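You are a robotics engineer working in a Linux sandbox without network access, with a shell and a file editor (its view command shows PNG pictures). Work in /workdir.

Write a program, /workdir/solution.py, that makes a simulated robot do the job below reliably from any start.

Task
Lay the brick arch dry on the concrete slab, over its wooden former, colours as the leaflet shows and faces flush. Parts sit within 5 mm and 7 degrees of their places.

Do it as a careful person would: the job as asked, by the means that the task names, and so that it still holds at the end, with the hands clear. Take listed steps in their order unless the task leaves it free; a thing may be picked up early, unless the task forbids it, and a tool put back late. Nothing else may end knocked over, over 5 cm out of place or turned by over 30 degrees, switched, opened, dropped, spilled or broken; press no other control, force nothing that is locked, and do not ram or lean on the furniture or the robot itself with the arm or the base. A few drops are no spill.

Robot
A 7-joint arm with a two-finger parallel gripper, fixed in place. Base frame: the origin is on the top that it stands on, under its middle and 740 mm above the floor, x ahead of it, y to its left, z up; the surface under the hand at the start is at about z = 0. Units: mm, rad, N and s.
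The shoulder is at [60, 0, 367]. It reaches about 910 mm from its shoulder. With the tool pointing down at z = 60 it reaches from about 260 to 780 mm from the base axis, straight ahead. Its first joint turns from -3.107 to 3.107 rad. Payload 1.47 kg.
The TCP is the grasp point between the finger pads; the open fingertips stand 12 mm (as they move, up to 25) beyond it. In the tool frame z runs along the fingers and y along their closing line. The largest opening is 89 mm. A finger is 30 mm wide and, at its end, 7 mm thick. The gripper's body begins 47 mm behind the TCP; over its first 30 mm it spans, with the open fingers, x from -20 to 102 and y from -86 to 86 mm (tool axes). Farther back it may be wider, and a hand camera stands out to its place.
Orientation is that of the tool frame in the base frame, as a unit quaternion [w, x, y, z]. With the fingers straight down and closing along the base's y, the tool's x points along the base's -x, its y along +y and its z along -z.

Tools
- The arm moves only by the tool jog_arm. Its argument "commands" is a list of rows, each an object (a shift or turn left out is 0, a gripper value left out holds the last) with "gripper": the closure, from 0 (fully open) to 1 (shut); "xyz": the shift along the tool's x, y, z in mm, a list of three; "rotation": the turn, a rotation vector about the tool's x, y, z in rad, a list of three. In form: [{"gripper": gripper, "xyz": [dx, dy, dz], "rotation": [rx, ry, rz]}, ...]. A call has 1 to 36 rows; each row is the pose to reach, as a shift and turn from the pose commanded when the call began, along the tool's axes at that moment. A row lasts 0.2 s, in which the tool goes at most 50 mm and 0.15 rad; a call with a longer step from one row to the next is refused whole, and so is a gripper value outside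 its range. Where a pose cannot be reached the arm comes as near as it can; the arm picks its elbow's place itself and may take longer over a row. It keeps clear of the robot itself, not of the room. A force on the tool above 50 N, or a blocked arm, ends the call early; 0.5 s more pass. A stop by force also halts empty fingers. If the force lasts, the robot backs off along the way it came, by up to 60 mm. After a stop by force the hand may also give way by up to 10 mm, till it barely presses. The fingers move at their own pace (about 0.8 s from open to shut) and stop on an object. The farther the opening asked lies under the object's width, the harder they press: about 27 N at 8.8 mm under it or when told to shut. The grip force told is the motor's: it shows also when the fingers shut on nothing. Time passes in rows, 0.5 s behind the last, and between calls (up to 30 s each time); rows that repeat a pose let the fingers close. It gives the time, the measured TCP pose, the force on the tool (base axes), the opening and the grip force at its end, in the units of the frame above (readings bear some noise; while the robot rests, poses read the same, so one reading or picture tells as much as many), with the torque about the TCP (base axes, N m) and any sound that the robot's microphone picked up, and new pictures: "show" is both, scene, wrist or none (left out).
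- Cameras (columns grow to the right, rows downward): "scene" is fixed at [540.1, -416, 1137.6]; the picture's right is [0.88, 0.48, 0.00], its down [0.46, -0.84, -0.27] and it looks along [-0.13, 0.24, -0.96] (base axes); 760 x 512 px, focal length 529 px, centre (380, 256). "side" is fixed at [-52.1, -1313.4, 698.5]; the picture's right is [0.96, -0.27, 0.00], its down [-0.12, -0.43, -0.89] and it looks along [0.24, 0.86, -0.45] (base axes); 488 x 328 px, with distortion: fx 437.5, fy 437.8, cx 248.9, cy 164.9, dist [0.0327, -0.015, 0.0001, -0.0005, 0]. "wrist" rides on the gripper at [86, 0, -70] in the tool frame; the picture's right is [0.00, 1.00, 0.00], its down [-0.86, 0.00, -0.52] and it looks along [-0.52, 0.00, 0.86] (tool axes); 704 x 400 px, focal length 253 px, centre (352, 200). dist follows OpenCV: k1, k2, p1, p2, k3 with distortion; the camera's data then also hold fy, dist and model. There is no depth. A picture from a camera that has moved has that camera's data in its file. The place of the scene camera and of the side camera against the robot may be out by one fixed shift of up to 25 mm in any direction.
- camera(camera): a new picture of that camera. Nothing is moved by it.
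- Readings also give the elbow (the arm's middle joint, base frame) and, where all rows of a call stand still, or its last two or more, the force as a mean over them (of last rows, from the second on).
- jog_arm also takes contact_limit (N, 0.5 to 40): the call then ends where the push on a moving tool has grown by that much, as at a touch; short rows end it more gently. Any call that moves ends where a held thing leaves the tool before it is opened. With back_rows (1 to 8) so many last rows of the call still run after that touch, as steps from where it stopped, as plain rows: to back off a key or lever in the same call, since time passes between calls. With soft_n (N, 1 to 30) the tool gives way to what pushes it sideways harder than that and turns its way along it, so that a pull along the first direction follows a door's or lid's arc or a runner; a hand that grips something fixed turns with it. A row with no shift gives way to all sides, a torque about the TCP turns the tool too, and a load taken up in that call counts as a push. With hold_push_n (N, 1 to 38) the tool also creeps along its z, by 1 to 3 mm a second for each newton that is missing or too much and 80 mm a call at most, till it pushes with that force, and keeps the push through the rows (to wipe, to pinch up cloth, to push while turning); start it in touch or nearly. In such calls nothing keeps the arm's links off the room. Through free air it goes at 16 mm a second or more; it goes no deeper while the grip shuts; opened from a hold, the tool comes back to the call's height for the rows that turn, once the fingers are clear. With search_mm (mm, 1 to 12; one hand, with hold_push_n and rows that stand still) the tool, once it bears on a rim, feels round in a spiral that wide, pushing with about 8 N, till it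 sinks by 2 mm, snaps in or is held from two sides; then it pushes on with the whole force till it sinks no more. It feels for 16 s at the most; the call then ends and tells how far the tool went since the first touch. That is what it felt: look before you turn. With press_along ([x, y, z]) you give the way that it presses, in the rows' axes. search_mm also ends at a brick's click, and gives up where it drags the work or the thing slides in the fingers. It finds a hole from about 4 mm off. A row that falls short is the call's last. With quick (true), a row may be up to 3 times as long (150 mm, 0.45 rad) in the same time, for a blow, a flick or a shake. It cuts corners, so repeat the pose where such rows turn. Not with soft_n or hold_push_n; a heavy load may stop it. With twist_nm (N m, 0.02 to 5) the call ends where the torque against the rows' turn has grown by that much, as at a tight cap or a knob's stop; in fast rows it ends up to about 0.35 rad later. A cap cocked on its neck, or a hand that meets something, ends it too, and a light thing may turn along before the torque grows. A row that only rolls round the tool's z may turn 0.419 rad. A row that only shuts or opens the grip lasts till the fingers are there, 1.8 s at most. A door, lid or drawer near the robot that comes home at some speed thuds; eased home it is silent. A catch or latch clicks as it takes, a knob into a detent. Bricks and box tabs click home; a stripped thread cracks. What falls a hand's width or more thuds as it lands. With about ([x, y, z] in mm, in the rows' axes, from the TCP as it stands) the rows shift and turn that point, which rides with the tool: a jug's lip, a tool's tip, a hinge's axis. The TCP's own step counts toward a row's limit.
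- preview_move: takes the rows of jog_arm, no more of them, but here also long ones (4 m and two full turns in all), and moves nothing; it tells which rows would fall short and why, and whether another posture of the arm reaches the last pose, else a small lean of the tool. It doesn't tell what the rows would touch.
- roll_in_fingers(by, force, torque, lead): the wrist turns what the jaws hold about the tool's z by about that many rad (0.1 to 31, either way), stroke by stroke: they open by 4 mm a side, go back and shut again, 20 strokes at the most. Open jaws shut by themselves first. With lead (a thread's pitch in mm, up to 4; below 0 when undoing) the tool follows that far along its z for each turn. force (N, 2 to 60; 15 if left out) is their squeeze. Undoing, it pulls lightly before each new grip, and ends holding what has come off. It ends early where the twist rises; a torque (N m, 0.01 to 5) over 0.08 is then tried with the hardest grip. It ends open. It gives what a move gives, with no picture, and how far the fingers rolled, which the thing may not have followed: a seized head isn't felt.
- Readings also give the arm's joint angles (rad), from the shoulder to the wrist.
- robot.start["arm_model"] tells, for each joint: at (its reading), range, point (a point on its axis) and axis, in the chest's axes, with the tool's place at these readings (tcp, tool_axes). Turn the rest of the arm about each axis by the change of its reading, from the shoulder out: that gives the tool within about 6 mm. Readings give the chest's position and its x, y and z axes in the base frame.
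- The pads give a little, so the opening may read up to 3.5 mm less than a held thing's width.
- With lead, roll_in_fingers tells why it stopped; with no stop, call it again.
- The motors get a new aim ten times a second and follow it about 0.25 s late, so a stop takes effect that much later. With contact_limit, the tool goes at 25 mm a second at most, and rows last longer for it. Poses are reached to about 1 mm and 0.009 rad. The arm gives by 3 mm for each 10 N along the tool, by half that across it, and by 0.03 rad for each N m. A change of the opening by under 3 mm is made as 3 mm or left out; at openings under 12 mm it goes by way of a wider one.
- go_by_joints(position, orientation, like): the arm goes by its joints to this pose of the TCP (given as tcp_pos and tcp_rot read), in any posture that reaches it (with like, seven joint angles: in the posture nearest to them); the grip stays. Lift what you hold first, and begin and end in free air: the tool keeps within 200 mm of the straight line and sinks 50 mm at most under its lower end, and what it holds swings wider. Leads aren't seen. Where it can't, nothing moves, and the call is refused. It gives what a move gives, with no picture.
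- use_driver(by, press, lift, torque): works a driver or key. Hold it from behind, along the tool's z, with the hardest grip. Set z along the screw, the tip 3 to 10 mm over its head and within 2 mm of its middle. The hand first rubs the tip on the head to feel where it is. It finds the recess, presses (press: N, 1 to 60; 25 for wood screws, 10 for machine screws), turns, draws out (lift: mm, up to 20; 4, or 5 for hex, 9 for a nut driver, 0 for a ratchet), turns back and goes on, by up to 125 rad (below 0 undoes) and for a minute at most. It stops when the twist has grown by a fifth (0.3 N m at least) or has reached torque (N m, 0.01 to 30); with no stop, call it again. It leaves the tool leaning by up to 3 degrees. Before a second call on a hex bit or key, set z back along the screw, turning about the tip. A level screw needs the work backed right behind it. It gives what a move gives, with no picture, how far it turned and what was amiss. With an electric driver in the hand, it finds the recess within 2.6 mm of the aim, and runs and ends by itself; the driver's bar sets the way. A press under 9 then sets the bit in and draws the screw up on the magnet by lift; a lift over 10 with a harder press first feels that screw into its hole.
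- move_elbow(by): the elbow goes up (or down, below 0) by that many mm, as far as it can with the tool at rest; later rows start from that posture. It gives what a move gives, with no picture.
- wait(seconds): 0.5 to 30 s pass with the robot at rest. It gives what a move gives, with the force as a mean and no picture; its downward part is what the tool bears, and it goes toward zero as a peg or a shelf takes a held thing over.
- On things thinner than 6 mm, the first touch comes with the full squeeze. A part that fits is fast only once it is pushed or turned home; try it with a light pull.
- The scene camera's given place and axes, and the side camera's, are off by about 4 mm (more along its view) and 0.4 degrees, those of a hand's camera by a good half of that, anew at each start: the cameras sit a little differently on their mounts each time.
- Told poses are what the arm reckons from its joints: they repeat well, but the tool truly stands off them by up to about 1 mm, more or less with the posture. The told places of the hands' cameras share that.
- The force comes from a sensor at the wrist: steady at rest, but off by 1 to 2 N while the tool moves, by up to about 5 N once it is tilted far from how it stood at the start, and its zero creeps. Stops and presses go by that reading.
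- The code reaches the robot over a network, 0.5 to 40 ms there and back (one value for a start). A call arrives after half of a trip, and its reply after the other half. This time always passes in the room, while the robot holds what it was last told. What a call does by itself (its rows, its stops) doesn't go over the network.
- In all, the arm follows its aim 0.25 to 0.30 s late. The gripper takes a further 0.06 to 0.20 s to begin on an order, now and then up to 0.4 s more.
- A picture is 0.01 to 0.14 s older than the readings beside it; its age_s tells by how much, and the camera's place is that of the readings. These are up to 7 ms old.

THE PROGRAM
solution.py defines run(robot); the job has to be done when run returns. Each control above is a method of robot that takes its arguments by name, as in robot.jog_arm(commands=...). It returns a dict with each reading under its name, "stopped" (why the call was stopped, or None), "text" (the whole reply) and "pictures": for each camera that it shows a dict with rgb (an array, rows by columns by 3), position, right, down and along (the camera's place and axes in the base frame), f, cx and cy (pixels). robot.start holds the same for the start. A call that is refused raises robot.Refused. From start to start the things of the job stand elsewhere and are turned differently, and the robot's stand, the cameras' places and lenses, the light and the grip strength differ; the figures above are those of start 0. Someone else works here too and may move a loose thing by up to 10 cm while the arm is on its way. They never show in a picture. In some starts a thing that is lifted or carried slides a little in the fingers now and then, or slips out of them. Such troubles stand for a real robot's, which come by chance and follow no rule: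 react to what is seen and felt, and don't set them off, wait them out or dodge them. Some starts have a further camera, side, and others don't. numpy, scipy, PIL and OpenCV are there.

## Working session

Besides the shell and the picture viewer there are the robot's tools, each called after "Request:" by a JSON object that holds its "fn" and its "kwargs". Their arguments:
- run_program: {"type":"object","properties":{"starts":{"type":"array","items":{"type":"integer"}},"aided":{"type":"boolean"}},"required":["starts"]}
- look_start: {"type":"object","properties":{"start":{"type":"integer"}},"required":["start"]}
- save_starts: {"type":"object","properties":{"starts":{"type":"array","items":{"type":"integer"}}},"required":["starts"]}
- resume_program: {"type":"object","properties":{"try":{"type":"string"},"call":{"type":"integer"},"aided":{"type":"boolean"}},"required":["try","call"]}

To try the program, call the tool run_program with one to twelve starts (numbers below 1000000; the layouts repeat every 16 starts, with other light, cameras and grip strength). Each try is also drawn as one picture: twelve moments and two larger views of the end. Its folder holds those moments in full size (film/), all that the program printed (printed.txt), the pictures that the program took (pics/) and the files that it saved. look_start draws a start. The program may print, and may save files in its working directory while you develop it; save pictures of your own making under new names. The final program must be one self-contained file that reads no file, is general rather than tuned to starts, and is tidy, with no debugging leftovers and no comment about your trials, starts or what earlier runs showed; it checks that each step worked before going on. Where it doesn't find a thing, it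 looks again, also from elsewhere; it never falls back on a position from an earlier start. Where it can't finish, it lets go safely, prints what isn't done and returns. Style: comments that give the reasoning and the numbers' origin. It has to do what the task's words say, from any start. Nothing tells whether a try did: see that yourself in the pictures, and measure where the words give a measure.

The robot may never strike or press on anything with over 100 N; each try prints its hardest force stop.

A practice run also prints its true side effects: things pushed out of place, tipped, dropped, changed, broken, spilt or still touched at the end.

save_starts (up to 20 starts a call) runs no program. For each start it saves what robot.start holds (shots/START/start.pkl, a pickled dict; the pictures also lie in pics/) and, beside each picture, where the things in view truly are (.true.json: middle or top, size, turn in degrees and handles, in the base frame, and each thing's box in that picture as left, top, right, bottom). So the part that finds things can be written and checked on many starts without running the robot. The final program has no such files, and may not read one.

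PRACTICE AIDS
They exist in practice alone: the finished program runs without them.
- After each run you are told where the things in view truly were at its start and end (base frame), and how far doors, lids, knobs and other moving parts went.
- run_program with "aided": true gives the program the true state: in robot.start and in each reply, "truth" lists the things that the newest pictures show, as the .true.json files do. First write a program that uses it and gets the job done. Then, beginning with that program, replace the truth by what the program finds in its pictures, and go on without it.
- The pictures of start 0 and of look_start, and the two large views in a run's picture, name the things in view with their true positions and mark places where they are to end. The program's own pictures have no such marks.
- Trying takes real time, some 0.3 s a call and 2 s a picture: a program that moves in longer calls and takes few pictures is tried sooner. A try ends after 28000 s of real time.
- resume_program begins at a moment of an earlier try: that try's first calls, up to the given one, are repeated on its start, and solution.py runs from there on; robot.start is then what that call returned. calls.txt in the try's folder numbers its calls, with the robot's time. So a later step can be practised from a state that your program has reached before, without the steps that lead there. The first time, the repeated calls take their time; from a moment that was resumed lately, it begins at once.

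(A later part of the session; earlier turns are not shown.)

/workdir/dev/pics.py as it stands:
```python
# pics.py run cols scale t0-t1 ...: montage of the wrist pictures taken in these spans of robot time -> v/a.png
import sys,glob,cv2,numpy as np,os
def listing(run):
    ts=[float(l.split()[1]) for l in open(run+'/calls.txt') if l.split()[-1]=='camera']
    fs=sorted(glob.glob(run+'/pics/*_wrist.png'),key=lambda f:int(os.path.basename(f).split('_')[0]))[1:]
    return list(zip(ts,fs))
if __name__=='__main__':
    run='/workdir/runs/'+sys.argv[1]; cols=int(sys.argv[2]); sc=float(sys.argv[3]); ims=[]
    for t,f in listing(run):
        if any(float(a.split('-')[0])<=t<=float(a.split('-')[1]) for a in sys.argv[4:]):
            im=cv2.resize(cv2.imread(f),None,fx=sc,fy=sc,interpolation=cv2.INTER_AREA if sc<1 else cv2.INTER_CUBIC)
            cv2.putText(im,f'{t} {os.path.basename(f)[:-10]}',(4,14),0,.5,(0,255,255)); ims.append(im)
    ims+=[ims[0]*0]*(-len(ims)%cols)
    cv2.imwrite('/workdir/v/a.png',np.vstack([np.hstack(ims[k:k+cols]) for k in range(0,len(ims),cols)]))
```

Request:
{"fn": "run_program", "kwargs": {"starts": [1450,1504,1505,1506,1507,1508,1509,1510,1511,1512,1513,1514]}}

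```text
start 1450: the program ran to its end; ended at 759 s after 541 calls; force stops 0; side effects: none; picture: runs/037_start1450/film.png
truly, at the start (base frame, mm): wooden former middle [84.0, -223.0, 87.0], turned 38.0 degrees; red straight brick middle [395.0, -181.0, 15.0], turned 108.0 degrees; red straight brick middle [357.0, 86.0, 15.0], turned 131.0 degrees; beige straight brick middle [541.0, -124.0, 15.0], turned 127.0 degrees; beige straight brick middle [350.0, -328.0, 15.0], turned 174.0 degrees; red straight brick middle [199.0, -397.0, 15.0], turned 168.0 degrees; red straight brick middle [668.0, -35.0, 15.0], turned -16.0 degrees; beige wedge brick middle [218.0, -279.0, 20.0], turned 32.0 degrees; beige wedge brick middle [489.0, 197.0, 20.0], turned 61.0 degrees; red wedge brick middle [113.0, -351.0, 20.0], turned 65.0 degrees; red wedge brick middle [722.0, 147.0, 20.0], turned 30.0 degrees; beige wedge brick middle [156.0, -505.0, 33.0], turned 162.0 degrees; beige wedge brick middle [794.0, 95.0, 33.0], turned -171.0 degrees; red wedge brick middle [554.0, 99.0, 33.0], turned -158.0 degrees; red wedge brick middle [567.0, 288.0, 33.0], turned 68.0 degrees; grey keystone middle [711.0, 256.0, 42.0], turned -53.0 degrees
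truly, at the end (base frame, mm): wooden former middle [364.0, -67.0, 109.0], turned 45.0 degrees; red straight brick middle [277.0, -155.0, 37.0], turned 45.0 degrees; red straight brick middle [451.0, 18.0, 37.0], turned 45.0 degrees; beige straight brick middle [450.0, 18.0, 67.0], turned -135.0 degrees; beige straight brick middle [279.0, -153.0, 67.0], turned -135.0 degrees; red straight brick middle [278.0, -154.0, 97.0], turned -135.0 degrees; red straight brick middle [450.0, 19.0, 97.0], turned -135.0 degrees; beige wedge brick middle [281.0, -151.0, 132.0], turned 45.0 degrees; beige wedge brick middle [447.0, 15.0, 132.0], turned 45.0 degrees; red wedge brick middle [292.0, -141.0, 170.0], turned 45.0 degrees; red wedge brick middle [392.0, -41.0, 223.0], turned 45.0 degrees; beige wedge brick middle [311.0, -123.0, 202.0], turned -135.0 degrees; beige wedge brick middle [418.0, -13.0, 202.0], turned -135.0 degrees; red wedge brick middle [436.0, 5.0, 170.0], turned 45.0 degrees; red wedge brick middle [334.0, -97.0, 222.0], turned 45.0 degrees; grey keystone middle [364.0, -69.0, 239.0], turned -135.0 degrees
A grasp has come to nothing.
The beige straight brick is no longer where it was on the table.
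The beige wedge brick has slipped out of the fingers.
The arch is laid.

start 1504: the program ran to its end; ended at 675 s after 486 calls; force stops 0; side effects: none; picture: runs/037_start1504/film.png
truly, at the start (base frame, mm): wooden former middle [22.0, -223.0, 87.0], turned 28.0 degrees; red straight brick middle [421.0, -181.0, 15.0], turned 173.0 degrees; red straight brick middle [549.0, -134.0, 15.0], turned -86.0 degrees; beige straight brick middle [252.0, -405.0, 15.0], turned -64.0 degrees; beige straight brick middle [625.0, -41.0, 15.0], turned 117.0 degrees; red straight brick middle [145.0, -539.0, 15.0], turned 143.0 degrees; red straight brick middle [689.0, 100.0, 15.0], turned 25.0 degrees; beige wedge brick middle [286.0, -284.0, 20.0], turned 14.0 degrees; beige wedge brick middle [585.0, 115.0, 20.0], turned 42.0 degrees; red wedge brick middle [171.0, -319.0, 20.0], turned 50.0 degrees; red wedge brick middle [644.0, 210.0, 20.0], turned 34.0 degrees; beige wedge brick middle [-45.0, -370.0, 33.0], turned -78.0 degrees; beige wedge brick middle [586.0, 306.0, 33.0], turned 108.0 degrees; red wedge brick middle [339.0, 93.0, 33.0], turned 160.0 degrees; red wedge brick middle [408.0, 173.0, 33.0], turned -48.0 degrees; grey keystone middle [512.0, 153.0, 42.0], turned 148.0 degrees
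truly, at the end (base frame, mm): wooden former middle [365.0, -67.0, 109.0], turned 45.0 degrees; red straight brick middle [279.0, -154.0, 37.0], turned 45.0 degrees; red straight brick middle [452.0, 19.0, 37.0], turned 45.0 degrees; beige straight brick middle [279.0, -153.0, 67.0], turned -135.0 degrees; beige straight brick middle [451.0, 18.0, 67.0], turned -135.0 degrees; red straight brick middle [279.0, -153.0, 97.0], turned 45.0 degrees; red straight brick middle [451.0, 19.0, 97.0], turned -135.0 degrees; beige wedge brick middle [282.0, -151.0, 132.0], turned 45.0 degrees; beige wedge brick middle [448.0, 15.0, 132.0], turned 45.0 degrees; red wedge brick middle [293.0, -140.0, 170.0], turned 45.0 degrees; red wedge brick middle [437.0, 6.0, 170.0], turned 45.0 degrees; beige wedge brick middle [311.0, -121.0, 202.0], turned -135.0 degrees; beige wedge brick middle [419.0, -13.0, 202.0], turned -135.0 degrees; red wedge brick middle [336.0, -96.0, 222.0], turned -135.0 degrees; red wedge brick middle [394.0, -39.0, 223.0], turned 45.0 degrees; grey keystone middle [366.0, -67.0, 239.0], turned 45.0 degrees
The arch is laid.

start 1505: the program ran to its end; ended at 643 s after 468 calls; force stops 0; side effects: none; picture: runs/037_start1505/film.png
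truly, at the start (base frame, mm): wooden former middle [197.0, -271.0, 87.0], turned 84.0 degrees; red straight brick middle [510.0, 138.0, 15.0], turned -74.0 degrees; red straight brick middle [419.0, 160.0, 15.0], turned -62.0 degrees; beige straight brick middle [458.0, 23.0, 15.0], turned 64.0 degrees; beige straight brick middle [477.0, 393.0, 15.0], turned -82.0 degrees; red straight brick middle [462.0, -167.0, 15.0], turned -68.0 degrees; red straight brick middle [438.0, 256.0, 15.0], turned -33.0 degrees; beige wedge brick middle [315.0, -133.0, 20.0], turned 85.0 degrees; beige wedge brick middle [299.0, 403.0, 20.0], turned 73.0 degrees; red wedge brick middle [302.0, -262.0, 20.0], turned 106.0 degrees; red wedge brick middle [297.0, 510.0, 20.0], turned 57.0 degrees; beige wedge brick middle [476.0, -291.0, 33.0], turned -60.0 degrees; beige wedge brick middle [393.0, 477.0, 33.0], turned 148.0 degrees; red wedge brick middle [197.0, 511.0, 33.0], turned 25.0 degrees; red wedge brick middle [177.0, 424.0, 33.0], turned 84.0 degrees; grey keystone middle [170.0, 337.0, 42.0], turned 73.0 degrees
truly, at the end (base frame, mm): wooden former middle [305.0, 110.0, 109.0], turned -90.0 degrees; red straight brick middle [305.0, 232.0, 97.0], turned -90.0 degrees; red straight brick middle [304.0, -11.0, 97.0], turned -90.0 degrees; beige straight brick middle [305.0, -12.0, 67.0], turned 90.0 degrees; beige straight brick middle [305.0, 232.0, 67.0], turned -90.0 degrees; red straight brick middle [306.0, -11.0, 37.0], turned 90.0 degrees; red straight brick middle [305.0, 231.0, 37.0], turned 90.0 degrees; beige wedge brick middle [305.0, -7.0, 132.0], turned 90.0 degrees; beige wedge brick middle [305.0, 228.0, 132.0], turned 90.0 degrees; red wedge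 brick middle [305.0, 8.0, 170.0], turned 90.0 degrees; red wedge brick middle [305.0, 213.0, 170.0], turned 90.0 degrees; beige wedge brick middle [306.0, 34.0, 202.0], turned -90.0 degrees; beige wedge brick middle [306.0, 187.0, 202.0], turned -90.0 degrees; red wedge brick middle [305.0, 152.0, 222.0], turned 90.0 degrees; red wedge brick middle [306.0, 71.0, 223.0], turned 90.0 degrees; grey keystone middle [305.0, 111.0, 239.0], turned 90.0 degrees
The arch is laid.

start 1506: the program ran to its end; ended at 728 s after 541 calls; force stops 0; side effects: none; picture: runs/037_start1506/film.png
truly, at the start (base frame, mm): wooden former middle [75.0, -212.0, 87.0], turned -24.0 degrees; red straight brick middle [490.0, 121.0, 15.0], turned -125.0 degrees; red straight brick middle [487.0, 217.0, 15.0], turned -83.0 degrees; beige straight brick middle [491.0, 18.0, 15.0], turned 9.0 degrees; beige straight brick middle [449.0, 325.0, 15.0], turned 105.0 degrees; red straight brick middle [410.0, -100.0, 15.0], turned 153.0 degrees; red straight brick middle [423.0, 420.0, 15.0], turned 108.0 degrees; beige wedge brick middle [220.0, -115.0, 20.0], turned 79.0 degrees; beige wedge brick middle [272.0, 406.0, 20.0], turned 110.0 degrees; red wedge brick middle [320.0, -173.0, 20.0], turned 76.0 degrees; red wedge brick middle [269.0, 534.0, 20.0], turned 58.0 degrees; beige wedge brick middle [402.0, -215.0, 33.0], turned 90.0 degrees; beige wedge brick middle [392.0, 228.0, 33.0], turned -23.0 degrees; red wedge brick middle [177.0, 350.0, 33.0], turned -165.0 degrees; red wedge brick middle [268.0, 714.0, 33.0], turned -152.0 degrees; grey keystone middle [440.0, 601.0, 42.0], turned 54.0 degrees
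truly, at the end (base frame, mm): wooden former middle [305.0, 159.0, 109.0], turned -90.0 degrees; red straight brick middle [305.0, 38.0, 37.0], turned -90.0 degrees; red straight brick middle [305.0, 282.0, 97.0], turned 90.0 degrees; beige straight brick middle [305.0, 39.0, 67.0], turned -90.0 degrees; beige straight brick middle [305.0, 281.0, 67.0], turned 90.0 degrees; red straight brick middle [306.0, 37.0, 97.0], turned 90.0 degrees; red straight brick middle [305.0, 282.0, 37.0], turned 90.0 degrees; beige wedge brick middle [305.0, 83.0, 202.0], turned 90.0 degrees; beige wedge brick middle [306.0, 278.0, 132.0], turned 90.0 degrees; red wedge brick middle [306.0, 57.0, 170.0], turned 90.0 degrees; red wedge brick middle [305.0, 263.0, 170.0], turned 90.0 degrees; beige wedge brick middle [306.0, 41.0, 132.0], turned -90.0 degrees; beige wedge brick middle [306.0, 236.0, 201.0], turned -90.0 degrees; red wedge brick middle [306.0, 201.0, 222.0], turned -90.0 degrees; red wedge brick middle [306.0, 118.0, 222.0], turned 90.0 degrees; grey keystone middle [305.0, 161.0, 239.0], turned 90.0 degrees
A grasp has come to nothing.
The beige straight brick is no longer where it was on the table.
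The red straight brick has slipped out of the fingers.
The arch is laid.

start 1507: the program ran to its end; ended at 762 s after 533 calls; force stops 0; side effects: none; picture: runs/037_start1507/film.png
truly, at the start (base frame, mm): wooden former middle [163.0, -195.0, 87.0], turned 40.0 degrees; red straight brick middle [445.0, -152.0, 15.0], turned -48.0 degrees; red straight brick middle [509.0, -49.0, 15.0], turned -141.0 degrees; beige straight brick middle [433.0, -270.0, 15.0], turned 156.0 degrees; beige straight brick middle [650.0, 54.0, 15.0], turned 151.0 degrees; red straight brick middle [298.0, -279.0, 15.0], turned -135.0 degrees; red straight brick middle [615.0, -103.0, 15.0], turned 47.0 degrees; beige wedge brick middle [258.0, -204.0, 20.0], turned 43.0 degrees; beige wedge brick middle [564.0, 215.0, 20.0], turned 78.0 degrees; red wedge brick middle [201.0, -329.0, 20.0], turned 30.0 degrees; red wedge brick middle [674.0, 260.0, 20.0], turned 37.0 degrees; beige wedge brick middle [280.0, -409.0, 33.0], turned -19.0 degrees; beige wedge brick middle [797.0, 203.0, 33.0], turned 48.0 degrees; red wedge brick middle [330.0, 119.0, 33.0], turned -55.0 degrees; red wedge brick middle [384.0, 195.0, 33.0], turned 142.0 degrees; grey keystone middle [793.0, 87.0, 42.0], turned -114.0 degrees
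truly, at the end (base frame, mm): wooden former middle [435.0, 4.0, 109.0], turned -135.0 degrees; red straight brick middle [349.0, -82.0, 37.0], turned -135.0 degrees; red straight brick middle [349.0, -82.0, 97.0], turned 45.0 degrees; beige straight brick middle [349.0, -81.0, 67.0], turned 45.0 degrees; beige straight brick middle [521.0, 89.0, 67.0], turned 45.0 degrees; red straight brick middle [521.0, 90.0, 97.0], turned -135.0 degrees; red straight brick middle [521.0, 90.0, 37.0], turned -135.0 degrees; beige wedge brick middle [352.0, -79.0, 132.0], turned 45.0 degrees; beige wedge brick middle [519.0, 87.0, 132.0], turned 45.0 degrees; red wedge brick middle [362.0, -69.0, 171.0], turned 45.0 degrees; red wedge brick middle [508.0, 76.0, 170.0], turned 45.0 degrees; beige wedge brick middle [381.0, -50.0, 202.0], turned 45.0 degrees; beige wedge brick middle [489.0, 58.0, 202.0], turned 45.0 degrees; red wedge brick middle [464.0, 33.0, 222.0], turned -135.0 degrees; red wedge brick middle [406.0, -25.0, 223.0], turned -135.0 degrees; grey keystone middle [435.0, 3.0, 239.0], turned -135.0 degrees
A grasp has come to nothing.
The beige straight brick is no longer where it was on the table.
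The beige wedge brick has slipped out of the fingers.
The arch is laid.

start 1508: the program ran to its end; ended at 858 s after 614 calls; force stops 0; side effects: none; picture: runs/037_start1508/film.png
truly, at the start (base frame, mm): wooden former middle [211.0, -198.0, 50.0], turned 43.0 degrees; red straight brick middle [575.0, -74.0, 15.0], turned 51.0 degrees; red straight brick middle [430.0, -204.0, 15.0], turned 103.0 degrees; beige straight brick middle [312.0, 64.0, 15.0], turned 45.0 degrees; beige straight brick middle [697.0, -11.0, 15.0], turned 131.0 degrees; red straight brick middle [196.0, -366.0, 15.0], turned -148.0 degrees; red straight brick middle [758.0, 70.0, 15.0], turned -2.0 degrees; beige wedge brick middle [304.0, -231.0, 20.0], turned 57.0 degrees; beige wedge brick middle [587.0, 222.0, 20.0], turned 50.0 degrees; red wedge brick middle [143.0, -305.0, 20.0], turned 48.0 degrees; red wedge brick middle [688.0, 334.0, 20.0], turned 60.0 degrees; beige wedge brick middle [260.0, -446.0, 33.0], turned 172.0 degrees; beige wedge brick middle [695.0, 150.0, 33.0], turned 12.0 degrees; red wedge brick middle [529.0, 306.0, 33.0], turned -148.0 degrees; red wedge brick middle [318.0, 177.0, 33.0], turned 176.0 degrees; grey keystone middle [696.0, 468.0, 42.0], turned -47.0 degrees
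truly, at the end (base frame, mm): wooden former middle [435.0, 4.0, 109.0], turned 45.0 degrees; red straight brick middle [520.0, 90.0, 97.0], turned 45.0 degrees; red straight brick middle [349.0, -83.0, 37.0], turned 45.0 degrees; beige straight brick middle [350.0, -83.0, 67.0], turned -135.0 degrees; beige straight brick middle [521.0, 88.0, 67.0], turned -135.0 degrees; red straight brick middle [349.0, -83.0, 97.0], turned -135.0 degrees; red straight brick middle [521.0, 90.0, 37.0], turned -135.0 degrees; beige wedge brick middle [350.0, -78.0, 132.0], turned 46.0 degrees; beige wedge brick middle [518.0, 86.0, 132.0], turned 45.0 degrees; red wedge brick middle [362.0, -70.0, 171.0], turned 45.0 degrees; red wedge brick middle [406.0, -26.0, 222.0], turned -135.0 degrees; beige wedge brick middle [381.0, -50.0, 201.0], turned 45.0 degrees; beige wedge brick middle [489.0, 58.0, 202.0], turned -135.0 degrees; red wedge brick middle [464.0, 33.0, 223.0], turned -135.0 degrees; red wedge brick middle [508.0, 76.0, 171.0], turned -135.0 degrees; grey keystone middle [434.0, 2.0, 239.0], turned -135.0 degrees
The grey keystone is no longer where it was on the table.
The beige wedge brick has touched something short of its seat.
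The beige wedge brick is no longer where it was on the table.
The arch is laid.

start 1509: the program ran to its end; ended at 748 s after 521 calls; force stops 0; side effects: none; picture: runs/037_start1509/film.png
truly, at the start (base frame, mm): wooden former middle [67.0, -205.0, 87.0], turned 38.0 degrees; red straight brick middle [703.0, -6.0, 15.0], turned 172.0 degrees; red straight brick middle [370.0, -282.0, 15.0], turned 53.0 degrees; beige straight brick middle [509.0, -174.0, 15.0], turned -111.0 degrees; beige straight brick middle [593.0, -97.0, 15.0], turned 159.0 degrees; red straight brick middle [278.0, -383.0, 15.0], turned 179.0 degrees; red straight brick middle [351.0, 104.0, 15.0], turned 83.0 degrees; beige wedge brick middle [195.0, -249.0, 20.0], turned 37.0 degrees; beige wedge brick middle [521.0, 124.0, 20.0], turned 15.0 degrees; red wedge brick middle [77.0, -346.0, 20.0], turned 80.0 degrees; red wedge brick middle [608.0, 243.0, 20.0], turned 72.0 degrees; beige wedge brick middle [196.0, -465.0, 33.0], turned 109.0 degrees; beige wedge brick middle [802.0, 172.0, 33.0], turned 89.0 degrees; red wedge brick middle [762.0, 320.0, 33.0], turned 113.0 degrees; red wedge brick middle [682.0, 106.0, 33.0], turned -48.0 degrees; grey keystone middle [566.0, 18.0, 42.0], turned 151.0 degrees
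truly, at the end (base frame, mm): wooden former middle [365.0, -67.0, 109.0], turned -135.0 degrees; red straight brick middle [450.0, 19.0, 97.0], turned -135.0 degrees; red straight brick middle [279.0, -153.0, 37.0], turned -135.0 degrees; beige straight brick middle [278.0, -153.0, 67.0], turned 46.0 degrees; beige straight brick middle [450.0, 18.0, 67.0], turned -135.0 degrees; red straight brick middle [279.0, -153.0, 97.0], turned -135.0 degrees; red straight brick middle [450.0, 19.0, 37.0], turned 45.0 degrees; beige wedge brick middle [282.0, -151.0, 132.0], turned 45.0 degrees; beige wedge brick middle [449.0, 17.0, 132.0], turned 45.0 degrees; red wedge brick middle [293.0, -140.0, 170.0], turned 45.0 degrees; red wedge brick middle [438.0, 5.0, 170.0], turned 45.0 degrees; beige wedge brick middle [311.0, -121.0, 202.0], turned -135.0 degrees; beige wedge brick middle [419.0, -13.0, 201.0], turned 45.0 degrees; red wedge brick middle [394.0, -38.0, 223.0], turned 45.0 degrees; red wedge brick middle [336.0, -96.0, 222.0], turned -135.0 degrees; grey keystone middle [365.0, -67.0, 239.0], turned -135.0 degrees
A grasp has come to nothing.
The beige straight brick is no longer where it was on the table.
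The arch is laid.

start 1510: the program ran to its end; ended at 711 s after 515 calls; force stops 0; side effects: none; picture: runs/037_start1510/film.png
truly, at the start (base frame, mm): wooden former middle [151.0, -215.0, 87.0], turned 73.0 degrees; red straight brick middle [450.0, 85.0, 15.0], turned -147.0 degrees; red straight brick middle [416.0, 173.0, 15.0], turned -12.0 degrees; beige straight brick middle [421.0, -10.0, 15.0], turned -169.0 degrees; beige straight brick middle [487.0, 276.0, 15.0], turned 98.0 degrees; red straight brick middle [424.0, -169.0, 15.0], turned 104.0 degrees; red straight brick middle [327.0, 589.0, 15.0], turned -74.0 degrees; beige wedge brick middle [285.0, -134.0, 20.0], turned 84.0 degrees; beige wedge brick middle [300.0, 378.0, 20.0], turned 53.0 degrees; red wedge brick middle [316.0, -242.0, 20.0], turned 71.0 degrees; red wedge brick middle [299.0, 487.0, 20.0], turned 97.0 degrees; beige wedge brick middle [463.0, -291.0, 33.0], turned 132.0 degrees; beige wedge brick middle [449.0, 382.0, 33.0], turned -76.0 degrees; red wedge brick middle [458.0, 523.0, 33.0], turned 5.0 degrees; red wedge brick middle [211.0, 484.0, 33.0], turned -69.0 degrees; grey keystone middle [172.0, 632.0, 42.0], turned -32.0 degrees
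truly, at the end (base frame, mm): wooden former middle [306.0, 111.0, 109.0], turned -90.0 degrees; red straight brick middle [305.0, -11.0, 37.0], turned 90.0 degrees; red straight brick middle [306.0, 232.0, 37.0], turned 90.0 degrees; beige straight brick middle [306.0, -12.0, 67.0], turned -90.0 degrees; beige straight brick middle [306.0, 232.0, 67.0], turned -90.0 degrees; red straight brick middle [305.0, -12.0, 97.0], turned -90.0 degrees; red straight brick middle [306.0, 232.0, 97.0], turned -90.0 degrees; beige wedge brick middle [306.0, -8.0, 132.0], turned 90.0 degrees; beige wedge brick middle [306.0, 228.0, 132.0], turned 90.0 degrees; red wedge brick middle [306.0, 7.0, 170.0], turned 90.0 degrees; red wedge brick middle [305.0, 69.0, 222.0], turned -90.0 degrees; beige wedge brick middle [307.0, 34.0, 201.0], turned -90.0 degrees; beige wedge brick middle [306.0, 187.0, 202.0], turned 90.0 degrees; red wedge brick middle [306.0, 152.0, 222.0], turned 90.0 degrees; red wedge brick middle [306.0, 214.0, 171.0], turned 90.0 degrees; grey keystone middle [306.0, 109.0, 239.0], turned 90.0 degrees
A grasp has come to nothing.
The red wedge brick is no longer where it was on the table.
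The arch is laid.

start 1511: the program ran to its end; ended at 852 s after 611 calls; force stops 0; side effects: none; picture: runs/037_start1511/film.png
truly, at the start (base frame, mm): wooden former middle [194.0, -248.0, 87.0], turned -73.0 degrees; red straight brick middle [204.0, 213.0, 15.0], turned -166.0 degrees; red straight brick middle [103.0, 252.0, 15.0], turned -167.0 degrees; beige straight brick middle [436.0, 147.0, 15.0], turned -103.0 degrees; beige straight brick middle [423.0, 616.0, 15.0], turned 26.0 degrees; red straight brick middle [477.0, -47.0, 15.0], turned 173.0 degrees; red straight brick middle [205.0, 458.0, 15.0], turned -69.0 degrees; beige wedge brick middle [257.0, -60.0, 20.0], turned 106.0 degrees; beige wedge brick middle [435.0, 388.0, 20.0], turned 69.0 degrees; red wedge brick middle [416.0, -200.0, 20.0], turned 94.0 degrees; red wedge brick middle [331.0, 578.0, 20.0], turned 91.0 degrees; beige wedge brick middle [384.0, -76.0, 33.0], turned 106.0 degrees; beige wedge brick middle [354.0, 411.0, 33.0], turned -98.0 degrees; red wedge brick middle [404.0, 490.0, 33.0], turned 86.0 degrees; red wedge brick middle [494.0, 498.0, 33.0], turned -111.0 degrees; grey keystone middle [396.0, 713.0, 42.0], turned 2.0 degrees
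truly, at the end (base frame, mm): wooden former middle [306.0, 209.0, 109.0], turned 90.0 degrees; red straight brick middle [305.0, 331.0, 97.0], turned -90.0 degrees; red straight brick middle [306.0, 90.0, 37.0], turned 89.0 degrees; beige straight brick middle [305.0, 89.0, 67.0], turned 90.0 degrees; beige straight brick middle [306.0, 331.0, 67.0], turned -90.0 degrees; red straight brick middle [306.0, 89.0, 97.0], turned 90.0 degrees; red straight brick middle [306.0, 332.0, 37.0], turned 90.0 degrees; beige wedge brick middle [306.0, 328.0, 132.0], turned -90.0 degrees; beige wedge brick middle [306.0, 133.0, 202.0], turned -90.0 degrees; red wedge brick middle [306.0, 107.0, 171.0], turned 90.0 degrees; red wedge brick middle [306.0, 312.0, 170.0], turned 90.0 degrees; beige wedge brick middle [305.0, 93.0, 132.0], turned -90.0 degrees; beige wedge brick middle [305.0, 286.0, 202.0], turned 90.0 degrees; red wedge brick middle [306.0, 251.0, 222.0], turned -90.0 degrees; red wedge brick middle [306.0, 170.0, 223.0], turned 90.0 degrees; grey keystone middle [306.0, 211.0, 239.0], turned -90.0 degrees
The beige straight brick has slipped out of the fingers.
The arch is laid.

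start 1512: the program ran to its end; ended at 797 s after 566 calls; force stops 0; side effects: none; picture: runs/037_start1512/film.png
truly, at the start (base frame, mm): wooden former middle [216.0, -206.0, 87.0], turned -92.0 degrees; red straight brick middle [471.0, 183.0, 15.0], turned 99.0 degrees; red straight brick middle [453.0, 332.0, 15.0], turned 78.0 degrees; beige straight brick middle [420.0, 34.0, 15.0], turned 173.0 degrees; beige straight brick middle [506.0, 685.0, 15.0], turned 96.0 degrees; red straight brick middle [452.0, -105.0, 15.0], turned 129.0 degrees; red straight brick middle [210.0, 472.0, 15.0], turned 21.0 degrees; beige wedge brick middle [206.0, 33.0, 20.0], turned 84.0 degrees; beige wedge brick middle [349.0, 489.0, 20.0], turned 54.0 degrees; red wedge brick middle [322.0, -122.0, 20.0], turned 102.0 degrees; red wedge brick middle [373.0, 608.0, 20.0], turned 92.0 degrees; beige wedge brick middle [392.0, 114.0, 33.0], turned 21.0 degrees; beige wedge brick middle [454.0, 502.0, 33.0], turned -123.0 degrees; red wedge brick middle [154.0, 265.0, 33.0], turned 78.0 degrees; red wedge brick middle [412.0, 726.0, 33.0], turned -172.0 degrees; grey keystone middle [213.0, 615.0, 42.0], turned 98.0 degrees
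truly, at the end (base frame, mm): wooden former middle [306.0, 211.0, 109.0], turned 90.0 degrees; red straight brick middle [304.0, 88.0, 37.0], turned -90.0 degrees; red straight brick middle [306.0, 332.0, 37.0], turned -90.0 degrees; beige straight brick middle [306.0, 332.0, 67.0], turned -90.0 degrees; beige straight brick middle [306.0, 89.0, 67.0], turned 90.0 degrees; red straight brick middle [305.0, 89.0, 97.0], turned 90.0 degrees; red straight brick middle [305.0, 332.0, 97.0], turned 90.0 degrees; beige wedge brick middle [305.0, 93.0, 132.0], turned 90.0 degrees; beige wedge brick middle [306.0, 328.0, 132.0], turned 90.0 degrees; red wedge brick middle [306.0, 108.0, 170.0], turned 90.0 degrees; red wedge brick middle [305.0, 313.0, 171.0], turned 90.0 degrees; beige wedge brick middle [306.0, 134.0, 202.0], turned 90.0 degrees; beige wedge brick middle [305.0, 287.0, 202.0], turned -90.0 degrees; red wedge brick middle [305.0, 252.0, 223.0], turned -90.0 degrees; red wedge brick middle [305.0, 169.0, 222.0], turned -90.0 degrees; grey keystone middle [305.0, 210.0, 239.0], turned 90.0 degrees
The arch is laid.

start 1513: the program ran to its end; ended at 639 s after 481 calls; force stops 0; side effects: none; picture: runs/037_start1513/film.png
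truly, at the start (base frame, mm): wooden former middle [110.0, -314.0, 87.0], turned 90.0 degrees; red straight brick middle [437.0, 66.0, 15.0], turned -85.0 degrees; red straight brick middle [441.0, 183.0, 15.0], turned -20.0 degrees; beige straight brick middle [442.0, -33.0, 15.0], turned -21.0 degrees; beige straight brick middle [382.0, 435.0, 15.0], turned 54.0 degrees; red straight brick middle [425.0, -164.0, 15.0], turned 128.0 degrees; red straight brick middle [475.0, 426.0, 15.0], turned 3.0 degrees; beige wedge brick middle [340.0, -138.0, 20.0], turned 89.0 degrees; beige wedge brick middle [392.0, 319.0, 20.0], turned 60.0 degrees; red wedge brick middle [210.0, -308.0, 20.0], turned 94.0 degrees; red wedge brick middle [368.0, 541.0, 20.0], turned 97.0 degrees; beige wedge brick middle [517.0, -163.0, 33.0], turned -77.0 degrees; beige wedge brick middle [449.0, 628.0, 33.0], turned -73.0 degrees; red wedge brick middle [229.0, 553.0, 33.0], turned -130.0 degrees; red wedge brick middle [189.0, 353.0, 33.0], turned -36.0 degrees; grey keystone middle [246.0, 458.0, 42.0], turned 151.0 degrees
truly, at the end (base frame, mm): wooden former middle [305.0, 111.0, 109.0], turned -90.0 degrees; red straight brick middle [306.0, -10.0, 37.0], turned -90.0 degrees; red straight brick middle [305.0, 232.0, 37.0], turned 90.0 degrees; beige straight brick middle [305.0, -12.0, 67.0], turned -90.0 degrees; beige straight brick middle [305.0, 232.0, 67.0], turned 90.0 degrees; red straight brick middle [305.0, -11.0, 97.0], turned -90.0 degrees; red straight brick middle [305.0, 232.0, 97.0], turned -90.0 degrees; beige wedge brick middle [305.0, -6.0, 132.0], turned 90.0 degrees; beige wedge brick middle [306.0, 228.0, 132.0], turned 90.0 degrees; red wedge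 brick middle [306.0, 8.0, 170.0], turned 90.0 degrees; red wedge brick middle [305.0, 214.0, 171.0], turned 90.0 degrees; beige wedge brick middle [305.0, 34.0, 202.0], turned -90.0 degrees; beige wedge brick middle [305.0, 187.0, 201.0], turned -90.0 degrees; red wedge brick middle [305.0, 70.0, 223.0], turned -89.0 degrees; red wedge brick middle [305.0, 152.0, 222.0], turned 90.0 degrees; grey keystone middle [305.0, 111.0, 239.0], turned 90.0 degrees
The arch is laid.

start 1514: the program ran to its end; ended at 723 s after 505 calls; force stops 0; side effects: none; picture: runs/037_start1514/film.png
truly, at the start (base frame, mm): wooden former middle [84.0, -223.0, 87.0], turned 38.0 degrees; red straight brick middle [395.0, -181.0, 15.0], turned 108.0 degrees; red straight brick middle [357.0, 86.0, 15.0], turned 131.0 degrees; beige straight brick middle [541.0, -123.0, 15.0], turned 127.0 degrees; beige straight brick middle [350.0, -328.0, 15.0], turned 174.0 degrees; red straight brick middle [199.0, -397.0, 15.0], turned 168.0 degrees; red straight brick middle [668.0, -35.0, 15.0], turned -16.0 degrees; beige wedge brick middle [219.0, -279.0, 20.0], turned 32.0 degrees; beige wedge brick middle [489.0, 197.0, 20.0], turned 61.0 degrees; red wedge brick middle [113.0, -351.0, 20.0], turned 65.0 degrees; red wedge brick middle [722.0, 147.0, 20.0], turned 30.0 degrees; beige wedge brick middle [156.0, -505.0, 33.0], turned 162.0 degrees; beige wedge brick middle [794.0, 96.0, 33.0], turned -171.0 degrees; red wedge brick middle [554.0, 99.0, 33.0], turned -158.0 degrees; red wedge brick middle [567.0, 288.0, 33.0], turned 68.0 degrees; grey keystone middle [710.0, 257.0, 42.0], turned -53.0 degrees
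truly, at the end (base frame, mm): wooden former middle [365.0, -67.0, 109.0], turned -135.0 degrees; red straight brick middle [279.0, -153.0, 37.0], turned 45.0 degrees; red straight brick middle [451.0, 19.0, 37.0], turned 44.0 degrees; beige straight brick middle [451.0, 19.0, 67.0], turned -135.0 degrees; beige straight brick middle [279.0, -153.0, 67.0], turned 45.0 degrees; red straight brick middle [279.0, -153.0, 97.0], turned 45.0 degrees; red straight brick middle [452.0, 19.0, 97.0], turned -135.0 degrees; beige wedge brick middle [282.0, -151.0, 132.0], turned 45.0 degrees; beige wedge brick middle [448.0, 16.0, 132.0], turned 45.0 degrees; red wedge brick middle [293.0, -140.0, 170.0], turned 45.0 degrees; red wedge brick middle [336.0, -97.0, 222.0], turned -135.0 degrees; beige wedge brick middle [312.0, -122.0, 202.0], turned -135.0 degrees; beige wedge brick middle [419.0, -13.0, 202.0], turned -135.0 degrees; red wedge brick middle [438.0, 5.0, 170.0], turned 45.0 degrees; red wedge brick middle [394.0, -39.0, 222.0], turned -135.0 degrees; grey keystone middle [365.0, -68.0, 239.0], turned -135.0 degrees
The arch is laid.
```

```bash
cd /workdir; ls dev | tr '\n' ' '; echo; grep -n "touched something" -B28 -A32 runs/037_start1508/log.txt | grep -v "jog swing" | cut -c1-200 | head -90
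```

```text
carry.py cm.py col.py devhead.py drops.py e1.py e10.py e11.py e12.py e13.py e14.py e15.py e16.py e17.py e18.py e19.py e2.py e20.py e21.py e22.py e23.py e24.py e25.py e26.py e27.py e28.py e29.py e3.py e30.py e33.py e34.py e4.py e5.py e6.py e7.py e8.py e9.py ed.py exp1.py fz.py hand.py hue.py hue2.py hue3.py hue4.py hue5.py inject.py inject2.py it.py it2.py kin0.py m1.py m2.py m3.py meas.py mkheld.py mont.py ov.py pics.py pt.py rt.py sol32.py soldev.py solnew.py solold.py summ.py survey_run.py t.py t1.py t10.py t11.py t12.py t13.py t14.py t14b.py t15.py t16.py t17.py t18.py t19.py t2.py t20.py t21.py t22.py t23.py t24.py t25.py t26.py t27.py t3.py t30.py t31.py t32.py t33.py t34.py t35.py t36.py t37.py t38.py t39.py t4.py t40.py t41.py t42.py t43.py t44.py t45.py t46.py t47.py t48.py t49.py t5.py t50.py t6.py t7.py t8.py t9.py th.py th2.py unused.py vt.py vt2.py w7.py why.py x.npy 
```

```bash
cd /workdir; ls runs/037_start1508 | head; cat dev/summ.py | head -30; grep -n "outcome blocked" -B30 -A34 runs/037_start1508/log.txt | grep -v "jog swing" | cut -c1-190 | head -80
```

```text
calls.txt
film
film.png
log.txt
pics
printed.txt
solution.py
state133.pkl
state170.pkl
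state202.pkl
# summ.py glob: the unusual events of each try
import sys,glob,re,os
for run in sorted(glob.glob('/workdir/runs/'+sys.argv[1]),key=lambda r:(r.split('_start')[0],int(r.split('_start')[1]))):
    if not os.path.exists(run+'/log.txt'): continue
    L=open(run+'/log.txt').read().splitlines(); ev=[]; k='-'; t=0; laid=[]; arch=''
    for l in L:
        w=l.split()
        if not w: continue
        if w[0]=='jog': t=w[2] if w[1]=='swing' else w[1]
        tag=None
        if w[0]=='MOVE': k=w[1]; n=locals().get('n',0)+1
        elif w[0] in('MISHAP','INJECT','doubt','gone','cannot','NO','REFUSED','preview','no'): tag=w[0]
        elif w[0]=='outcome' and w[1]!='seated': tag=w[1]
        elif w[0]=='found' and (w[1]!='16' or k!='-'): tag='found'+w[1]
        elif w[0]=='ARCH': arch=l; tag='ARCH'
        elif w[0]=='LAID' and w[1]=='[]': tag='aside'
        elif w[0]=='held':
            v=[float(x) for x in re.findall(r'-?\d+\.?\d*',l)]
            if max(map(abs,v[:6]))>2.5: tag=f'slide({max(map(abs,v[:3])):.0f}mm,{max(map(abs,v[3:6])):.0f}d,m{v[6]})'
        if 'passed its limit' in l and w[0]=='jog': tag='FORCE'
        if tag: ev.append(f'{k}@{float(t):.0f}:{tag}')
    e=[[float(x) for x in p.split(',')] for p in re.findall(r'\[([\d., ]+)\]',arch)]
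    st=[float(l.split()[1]) for l in L if l.split()[:1] in(['start'],['end'])]
    print(run[14:],'moves',sum(l.startswith('MOVE') for l in L),'real',round((st[-1]-st[0])%10000),'worst',e and (max(x[0] for x in e),max(x[-1] for x in e)),' '.join(ev[:int(sys.argv[2]) if len(sys.argv)>2 else 14]),len(ev))
456-  outcome slid
457-    jog 589.7 6 [380.5 -51.  256. ] err [0.56 0.24 0.48] 1.51 F [ 0.2 -0.3 -3.1] w 49.9 elb 13 
458-    jog 591.5 5 [469.5 -65.5 280.6] err [ 0.41 -0.19 -0.16] 0.76 F [ 0.1 -0.8 -2.9] w 49.9 elb 8 
461-  held [-0.61 -0.01  0.32] [0.   0.05 0.02] match 0.94
462-    jog 595.9 3 [370.8 -60.5 258. ] err [-0.39  0.31 -0.03] 2.12 F [ 0.  -0.3 -2.8] w 49.9 elb 3 
463-  slid? [0.36 0.16] match 0.9 0.9
464-  drift [0.03 0.12 0.57] [-0.02  0.15 -0.41] 0.86
465-    jog 597.3 3 [370.8 -61.  253. ] err [ 3.02  3.   17.91] 0.87 F [ 0.1 -0.2 -3.1] w 49.9 elb 3 stopped in row 2: the force on the tool changed by as much as was asked; the commanded po
466-    jog 599.0 19 [370.6 -61.2 253. ] err [ 3.31  3.29 21.34] 0.87 F [ 0.4  0.2 -2.6] w 49.9 elb 3 stopped in row 6: the force on the tool changed by as much as was asked; the commanded p
467-  at [ 5.22  0.14 24.39] 0.03 F [0.4 0.5 0.2]
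468-    jog 600.0 2 [371.2 -60.3 255.6] err [-0.24 -0.06 -0.2 ] 2.0 F [ 0.1  0.  -3.1] w 49.9 elb 3 
469-  slid? [0.22 0.47] match 0.91 0.91
470-    jog 602.4 21 [371.6 -60.8 251.9] err [ 3.89  3.15 20.38] 1.47 F [ 0.2  0.2 -2.3] w 49.9 elb 3 stopped in row 8: the force on the tool changed by as much as was asked; the commanded p
471-  at [ 6.21 -0.32 23.29] 0.1 F [0.2 0.5 0.5]
472-    jog 603.4 2 [371.1 -61.  254.9] err [-0.92 -0.62  0.06] 2.7 F [ 0.2  0.1 -2.9] w 49.9 elb 3 
473-  slid? [0.2 0.3] match 0.94 0.94
474-    jog 605.5 20 [371.1 -60.9 252.1] err [ 3.39  3.05 20.58] 0.87 F [ 0.4  0.  -2.2] w 49.9 elb 3 stopped in row 7: the force on the tool changed by as much as was asked; the commanded p
475-  at [ 5.79 -0.   23.49] 0.03 F [0.4 0.3 0.6]
476-    jog 606.5 2 [371.4 -61.  254.8] err [-0.12 -0.52 -0.24] 2.0 F [ 0.5  0.  -3. ] w 49.9 elb 3 
477-  slid? [0.12 0.12] match 0.92 0.92
478-    jog 608.5 20 [371.1 -60.8 251.9] err [ 3.39  3.15 20.38] 0.87 F [ 0.3  0.3 -2.6] w 49.9 elb 3 stopped in row 7: the force on the tool changed by as much as was asked; the commanded p
479-  at [ 5.86  0.07 23.29] 0.03 F [0.3 0.6 0.2]
480-    jog 609.5 2 [371.5 -59.9 254.6] err [-0.3  -0.14 -0.11] 0.0 F [ 0.  -0.1 -3. ] w 49.9 elb 3 
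481-  slid? [0.11 0.31] match 0.92 0.92
482-    jog 611.7 20 [371.1 -60.8 251.5] err [ 3.1   2.52 20.11] 5.59 F [ 0.1  0.2 -2.5] w 49.9 elb 3 stopped in row 8: the force on the tool changed by as much as was asked; the commanded p
483-  at [ 5.97  0.02 22.98] 0.32 F [0.1 0.5 0.3]
484-    jog 612.7 2 [371.6 -59.9 254.3] err [ 0.08  0.48 -0.14] 2.62 F [ 0.1 -0.2 -3. ] w 49.9 elb 3 
485-  slid? [0.1  0.22] match 0.92 0.92
486:  outcome blocked
487-    jog 614.9 6 [376.1 -56.3 284. ] err [ 0.37 -0.34  0.22] 6.48 F [ 0.  -0.3 -3. ] w 49.9 elb 4 
488-  held [-0.01  0.04 -0.14] [-0.1  -0.14 -0.03] match 0.94
491-  REFUSED [-0.67 -0.17 -0.03  2.77 -1.01  0.2   1.57] [-1.23 -0.04  0.    2.98 -0.89 -0.43  0.42]
492-    jog 625.9 36 [ 306.1 -261.2  173.8] err [0.34 0.05 0.49] 4.09 F [ 0.6 -0.1 -2.8] w 49.9 elb 4 
493-    jog 627.3 4 [ 297.  -265.8  175.2] err [-0.37 -0.42  0.2 ] 2.28 F [ 0.3 -0.1 -2.9] w 49.9 elb 3 
495-  held [ 0.19 -0.06  2.23] [ 0.38 -0.94 -0.1 ] match 0.94
496-    jog 632.7 6 [ 256.6 -329.4   98. ] err [ 0.56  0.17 -0.14] 4.66 F [ 0.6 -0.3 -2.5] w 49.9 elb 1 
497-    jog 634.4 3 [ 256.8 -329.6   76.5] err [ 0.76 -0.03  0.36] 3.98 F [ 0.4 -0.5 -2.7] w 49.9 elb 1 
498-    jog 639.2 28 [ 256.4 -329.4   50.9] err [0.36 0.17 7.76] 4.35 F [ 0.  -0.4 -2.7] w 49.9 elb 2 stopped in row 21: the force on the tool changed by as much as was asked; the commanded 
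499-  set down -17.24 [ 0.  -0.4 -2.7] True
500-  outcome seated
501-    jog 640.4 1 [ 256.5 -329.4   51. ] err [0.1 0.  0.1] 2.68 F [ 0.4 -0.3 -0.2] w 64.4 elb 2 
502-    jog 642.5 8 [ 194.1 -314.1   99.8] err [-0.82 -0.04  0.08] 0.48 F [ 0.7 -0.3 -0.5] w 64.4 elb 33 
503-  refit beige wedge brick [ 252.85 -330.18   12.53] moved [-7.44  0.78 -6.32] 3.97 match 0.63 False
504-found 16 missing
505-  LAID []
506-    jog 644.2 1 [ 194.3 -314.    99.6] err [-0.21  0.08 -0.16] 0.24 F [ 0.6 -0.2 -0.5] w 88.5 elb 33 
507-    jog 645.3 2 [ 194.  -314.5  124.6] err [-0.4  -0.46 -0.4 ] 0.12 F [ 0.4 -0.2 -0.5] w 88.5 elb 153 
508-    jog 646.3 2 [ 194.2 -314.3  150. ] err [-0.   -0.03  0.2 ] 0.06 F [ 0.6 -0.2 -0.4] w 88.5 elb 157 
512-    jog 652.2 2 [504.3  42.2 333.7] err [-0.   -0.5  -0.69] 4.02 F [ 0.   0.1 -0.6] w 88.5 elb 1 
520-    jog 664.9 3 [395.6 -66.  334.4] err [0.08 0.09 0.01] 3.32 F [ 0.  -0.1 -0.9] w 88.5 elb 2 
```

```bash
cd /workdir; sed -n 432,456p runs/037_start1508/log.txt | cut -c1-190; python3 dev/pics.py 037_start1508 3 0.8 560-600 632-645; python3 dev/summ.py '037_*' 12 | cut -c1-260
```

```text
  drift [-0.25  0.45  0.2 ] [-0.55 -0.14  0.88] 0.96
  LAID [(11, array([ 1.04, -0.01, -0.68]), 0.6)]
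MOVE 12 beige wedge brick [ 259.43 -446.45   35.92] -> [379.78 -51.62 203.71] cost 0.62 w 50.0 lean 20 20 real 3346.92
    jog 558.8 1 [521.4  90.7 284.3] err [-0.21 -0.16 -0.08] 1.94 F [ 0.1 -0.2 -0.8] w 68.2 elb 4 
    jog swing 560.4 [ 500.3 -214.1  279.2] err [-0.03 -0.75  0.28] 6.05 jerr 0.01 w 68.2 
    jog swing 562.0 [ 292.4 -451.6  276.5] err [-0.79 -0.28  0.08] 4.5 jerr 0.05 w 68.2 
    jog 564.0 7 [ 293.5 -450.8  126.3] err [ 0.36  0.47 -0.13] 2.97 F [ 0.  -0.1 -0.4] w 68.2 elb 8 
  refit beige wedge brick [ 259.35 -445.95   35.81] moved [-0.08  0.5  -0.11] 0.06 match 0.95 True
    jog 565.1 2 [ 288.4 -450.1  111.9] err [ 0.37 -0.06 -0.31] 7.33 F [ 0.  -0.1 -0.6] w 68.2 elb 9 
    jog 568.5 5 [ 266.  -446.2   51.3] err [0.01 0.7  0.16] 3.15 F [ 0.1 -0.2 -0.5] w 68.2 elb 15 
    jog 569.6 1 [ 265.9 -446.5   51.5] err [-0.1   0.05  0.28] 1.58 F [-0.4  0.1 -0.2] w 49.9 elb 15 
    jog 571.6 7 [ 266.1 -447.2  101.3] err [ 0.11 -0.3   0.16] 3.15 F [ 0.1 -0.2 -3.2] w 49.9 elb 10 
    jog 573.5 6 [ 195.1 -375.1  150.8] err [-0.75 -0.2  -0.42] 2.31 F [ 0.  -0.3 -3.1] w 49.9 elb 8 
    jog swing 575.3 [ 243.8 -324.5  149.8] err [-0.49 -0.66 -0.2 ] 6.03 jerr 0.05 w 49.9 
    jog swing 576.4 [ 293.5 -273.4  175.1] err [ 0.18 -0.55  0.1 ] 2.53 jerr 0.03 w 49.9 
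    jog swing 577.4 [ 342.3 -222.8  174.8] err [-0.08 -0.66 -0.21] 2.6 jerr 0.08 w 49.9 
    jog swing 578.5 [ 365.7 -216.   174.8] err [-0.87 -0.95 -0.22] 2.27 jerr 0.07 w 49.9 
    jog swing 579.7 [ 440.8 -121.6  249.4] err [-0.07 -0.2   0.04] 2.76 jerr 0.0 w 49.9 
  held [-1.25  0.76  0.52] [ 0.19  0.08 -0.02] match 0.95
    jog 585.1 6 [380.  -51.9 249.3] err [ 0.29  0.4  -0.11] 6.09 F [ 0.2 -0.4 -3. ] w 49.9 elb 12 
  slid? [0.03 0.14] match 0.96 0.96
  drift [0.05 0.17 0.04] [-0.28  0.   -0.31] 0.87
    jog 587.0 3 [375.3 -55.4 226.3] err [-0.93  0.03  0.39] 3.03 F [ 0.6 -0.6 -2.9] w 49.9 elb 9 
  slid? [22.14 31.43] match 0.92 0.53
  outcome slid
037_start1450 moves 19 real 893 worst (2.3, 1.2) 0@108:REFUSED 1@168:slide(4mm,0d,m0.92) 4@262:MISHAP 4@265:gone 4@265:found16 6@354:slid 12@563:found16 13@612:slide(4mm,1d,m0.96) 14@665:aside 15@759:ARCH 10
037_start1504 moves 16 real 803 worst (2.1, 2.0) 0@114:REFUSED 4@262:slid 15@675:ARCH 3
037_start1505 moves 16 real 802 worst (1.8, 1.7) 15@643:ARCH 1
037_start1506 moves 20 real 874 worst (2.2, 1.7) 0@126:slide(6mm,1d,m0.85) 4@251:MISHAP 4@254:gone 4@254:found16 6@331:NO 6@351:found16 6@351:ARCH 12@570:aside 15@728:ARCH 9
037_start1507 moves 19 real 908 worst (1.6, 1.4) 4@251:MISHAP 4@254:gone 4@254:found16 6@361:aside 6@383:slide(8mm,1d,m0.96) 7@438:found16 7@438:ARCH 15@762:ARCH 8
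037_start1508 moves 19 real 1008 worst (2.6, 1.3) 2@202:aside 7@385:gone 7@385:found14 7@417:found16 10@509:slide(36mm,7d,m0.95) 12@587:slid 12@613:blocked 12@618:REFUSED 12@642:found16 12@642:aside 12@665:ARCH 12@691:slide(1mm,3d,m0.95) 14
037_start1509 moves 19 real 893 worst (2.9, 1.6) 4@259:MISHAP 4@262:gone 4@262:found16 8@411:slide(2mm,3d,m0.96) 12@568:aside 14@670:aside 15@748:ARCH 7
037_start1510 moves 17 real 848 worst (2.2, 1.6) 7@368:slide(5mm,2d,m0.97) 8@400:slid 10@476:slide(4mm,1d,m0.96) 12@541:slide(27mm,0d,m0.97) 13@572:MISHAP 13@575:gone 13@575:found15 13@586:found16 15@686:slide(4mm,0d,m0.94) 15@711:ARCH 10
037_start1511 moves 21 real 991 worst (2.3, 3.9) 0@125:aside 0@163:aside 0@194:slide(4mm,0d,m0.83) 0@206:aside 4@373:NO 4@392:found16 4@392:ARCH 6@493:aside 10@652:slide(5mm,1d,m0.96) 15@852:ARCH 10
037_start1512 moves 19 real 959 worst (2.5, 2.0) 0@133:aside 0@186:slide(2mm,4d,m0.81) 0@198:aside 14@705:aside 15@797:ARCH 5
037_start1513 moves 16 real 787 worst (2.6, 1.7) 15@639:ARCH 1
037_start1514 moves 18 real 872 worst (2.1, 1.3) 14@639:aside 15@723:ARCH 2
```

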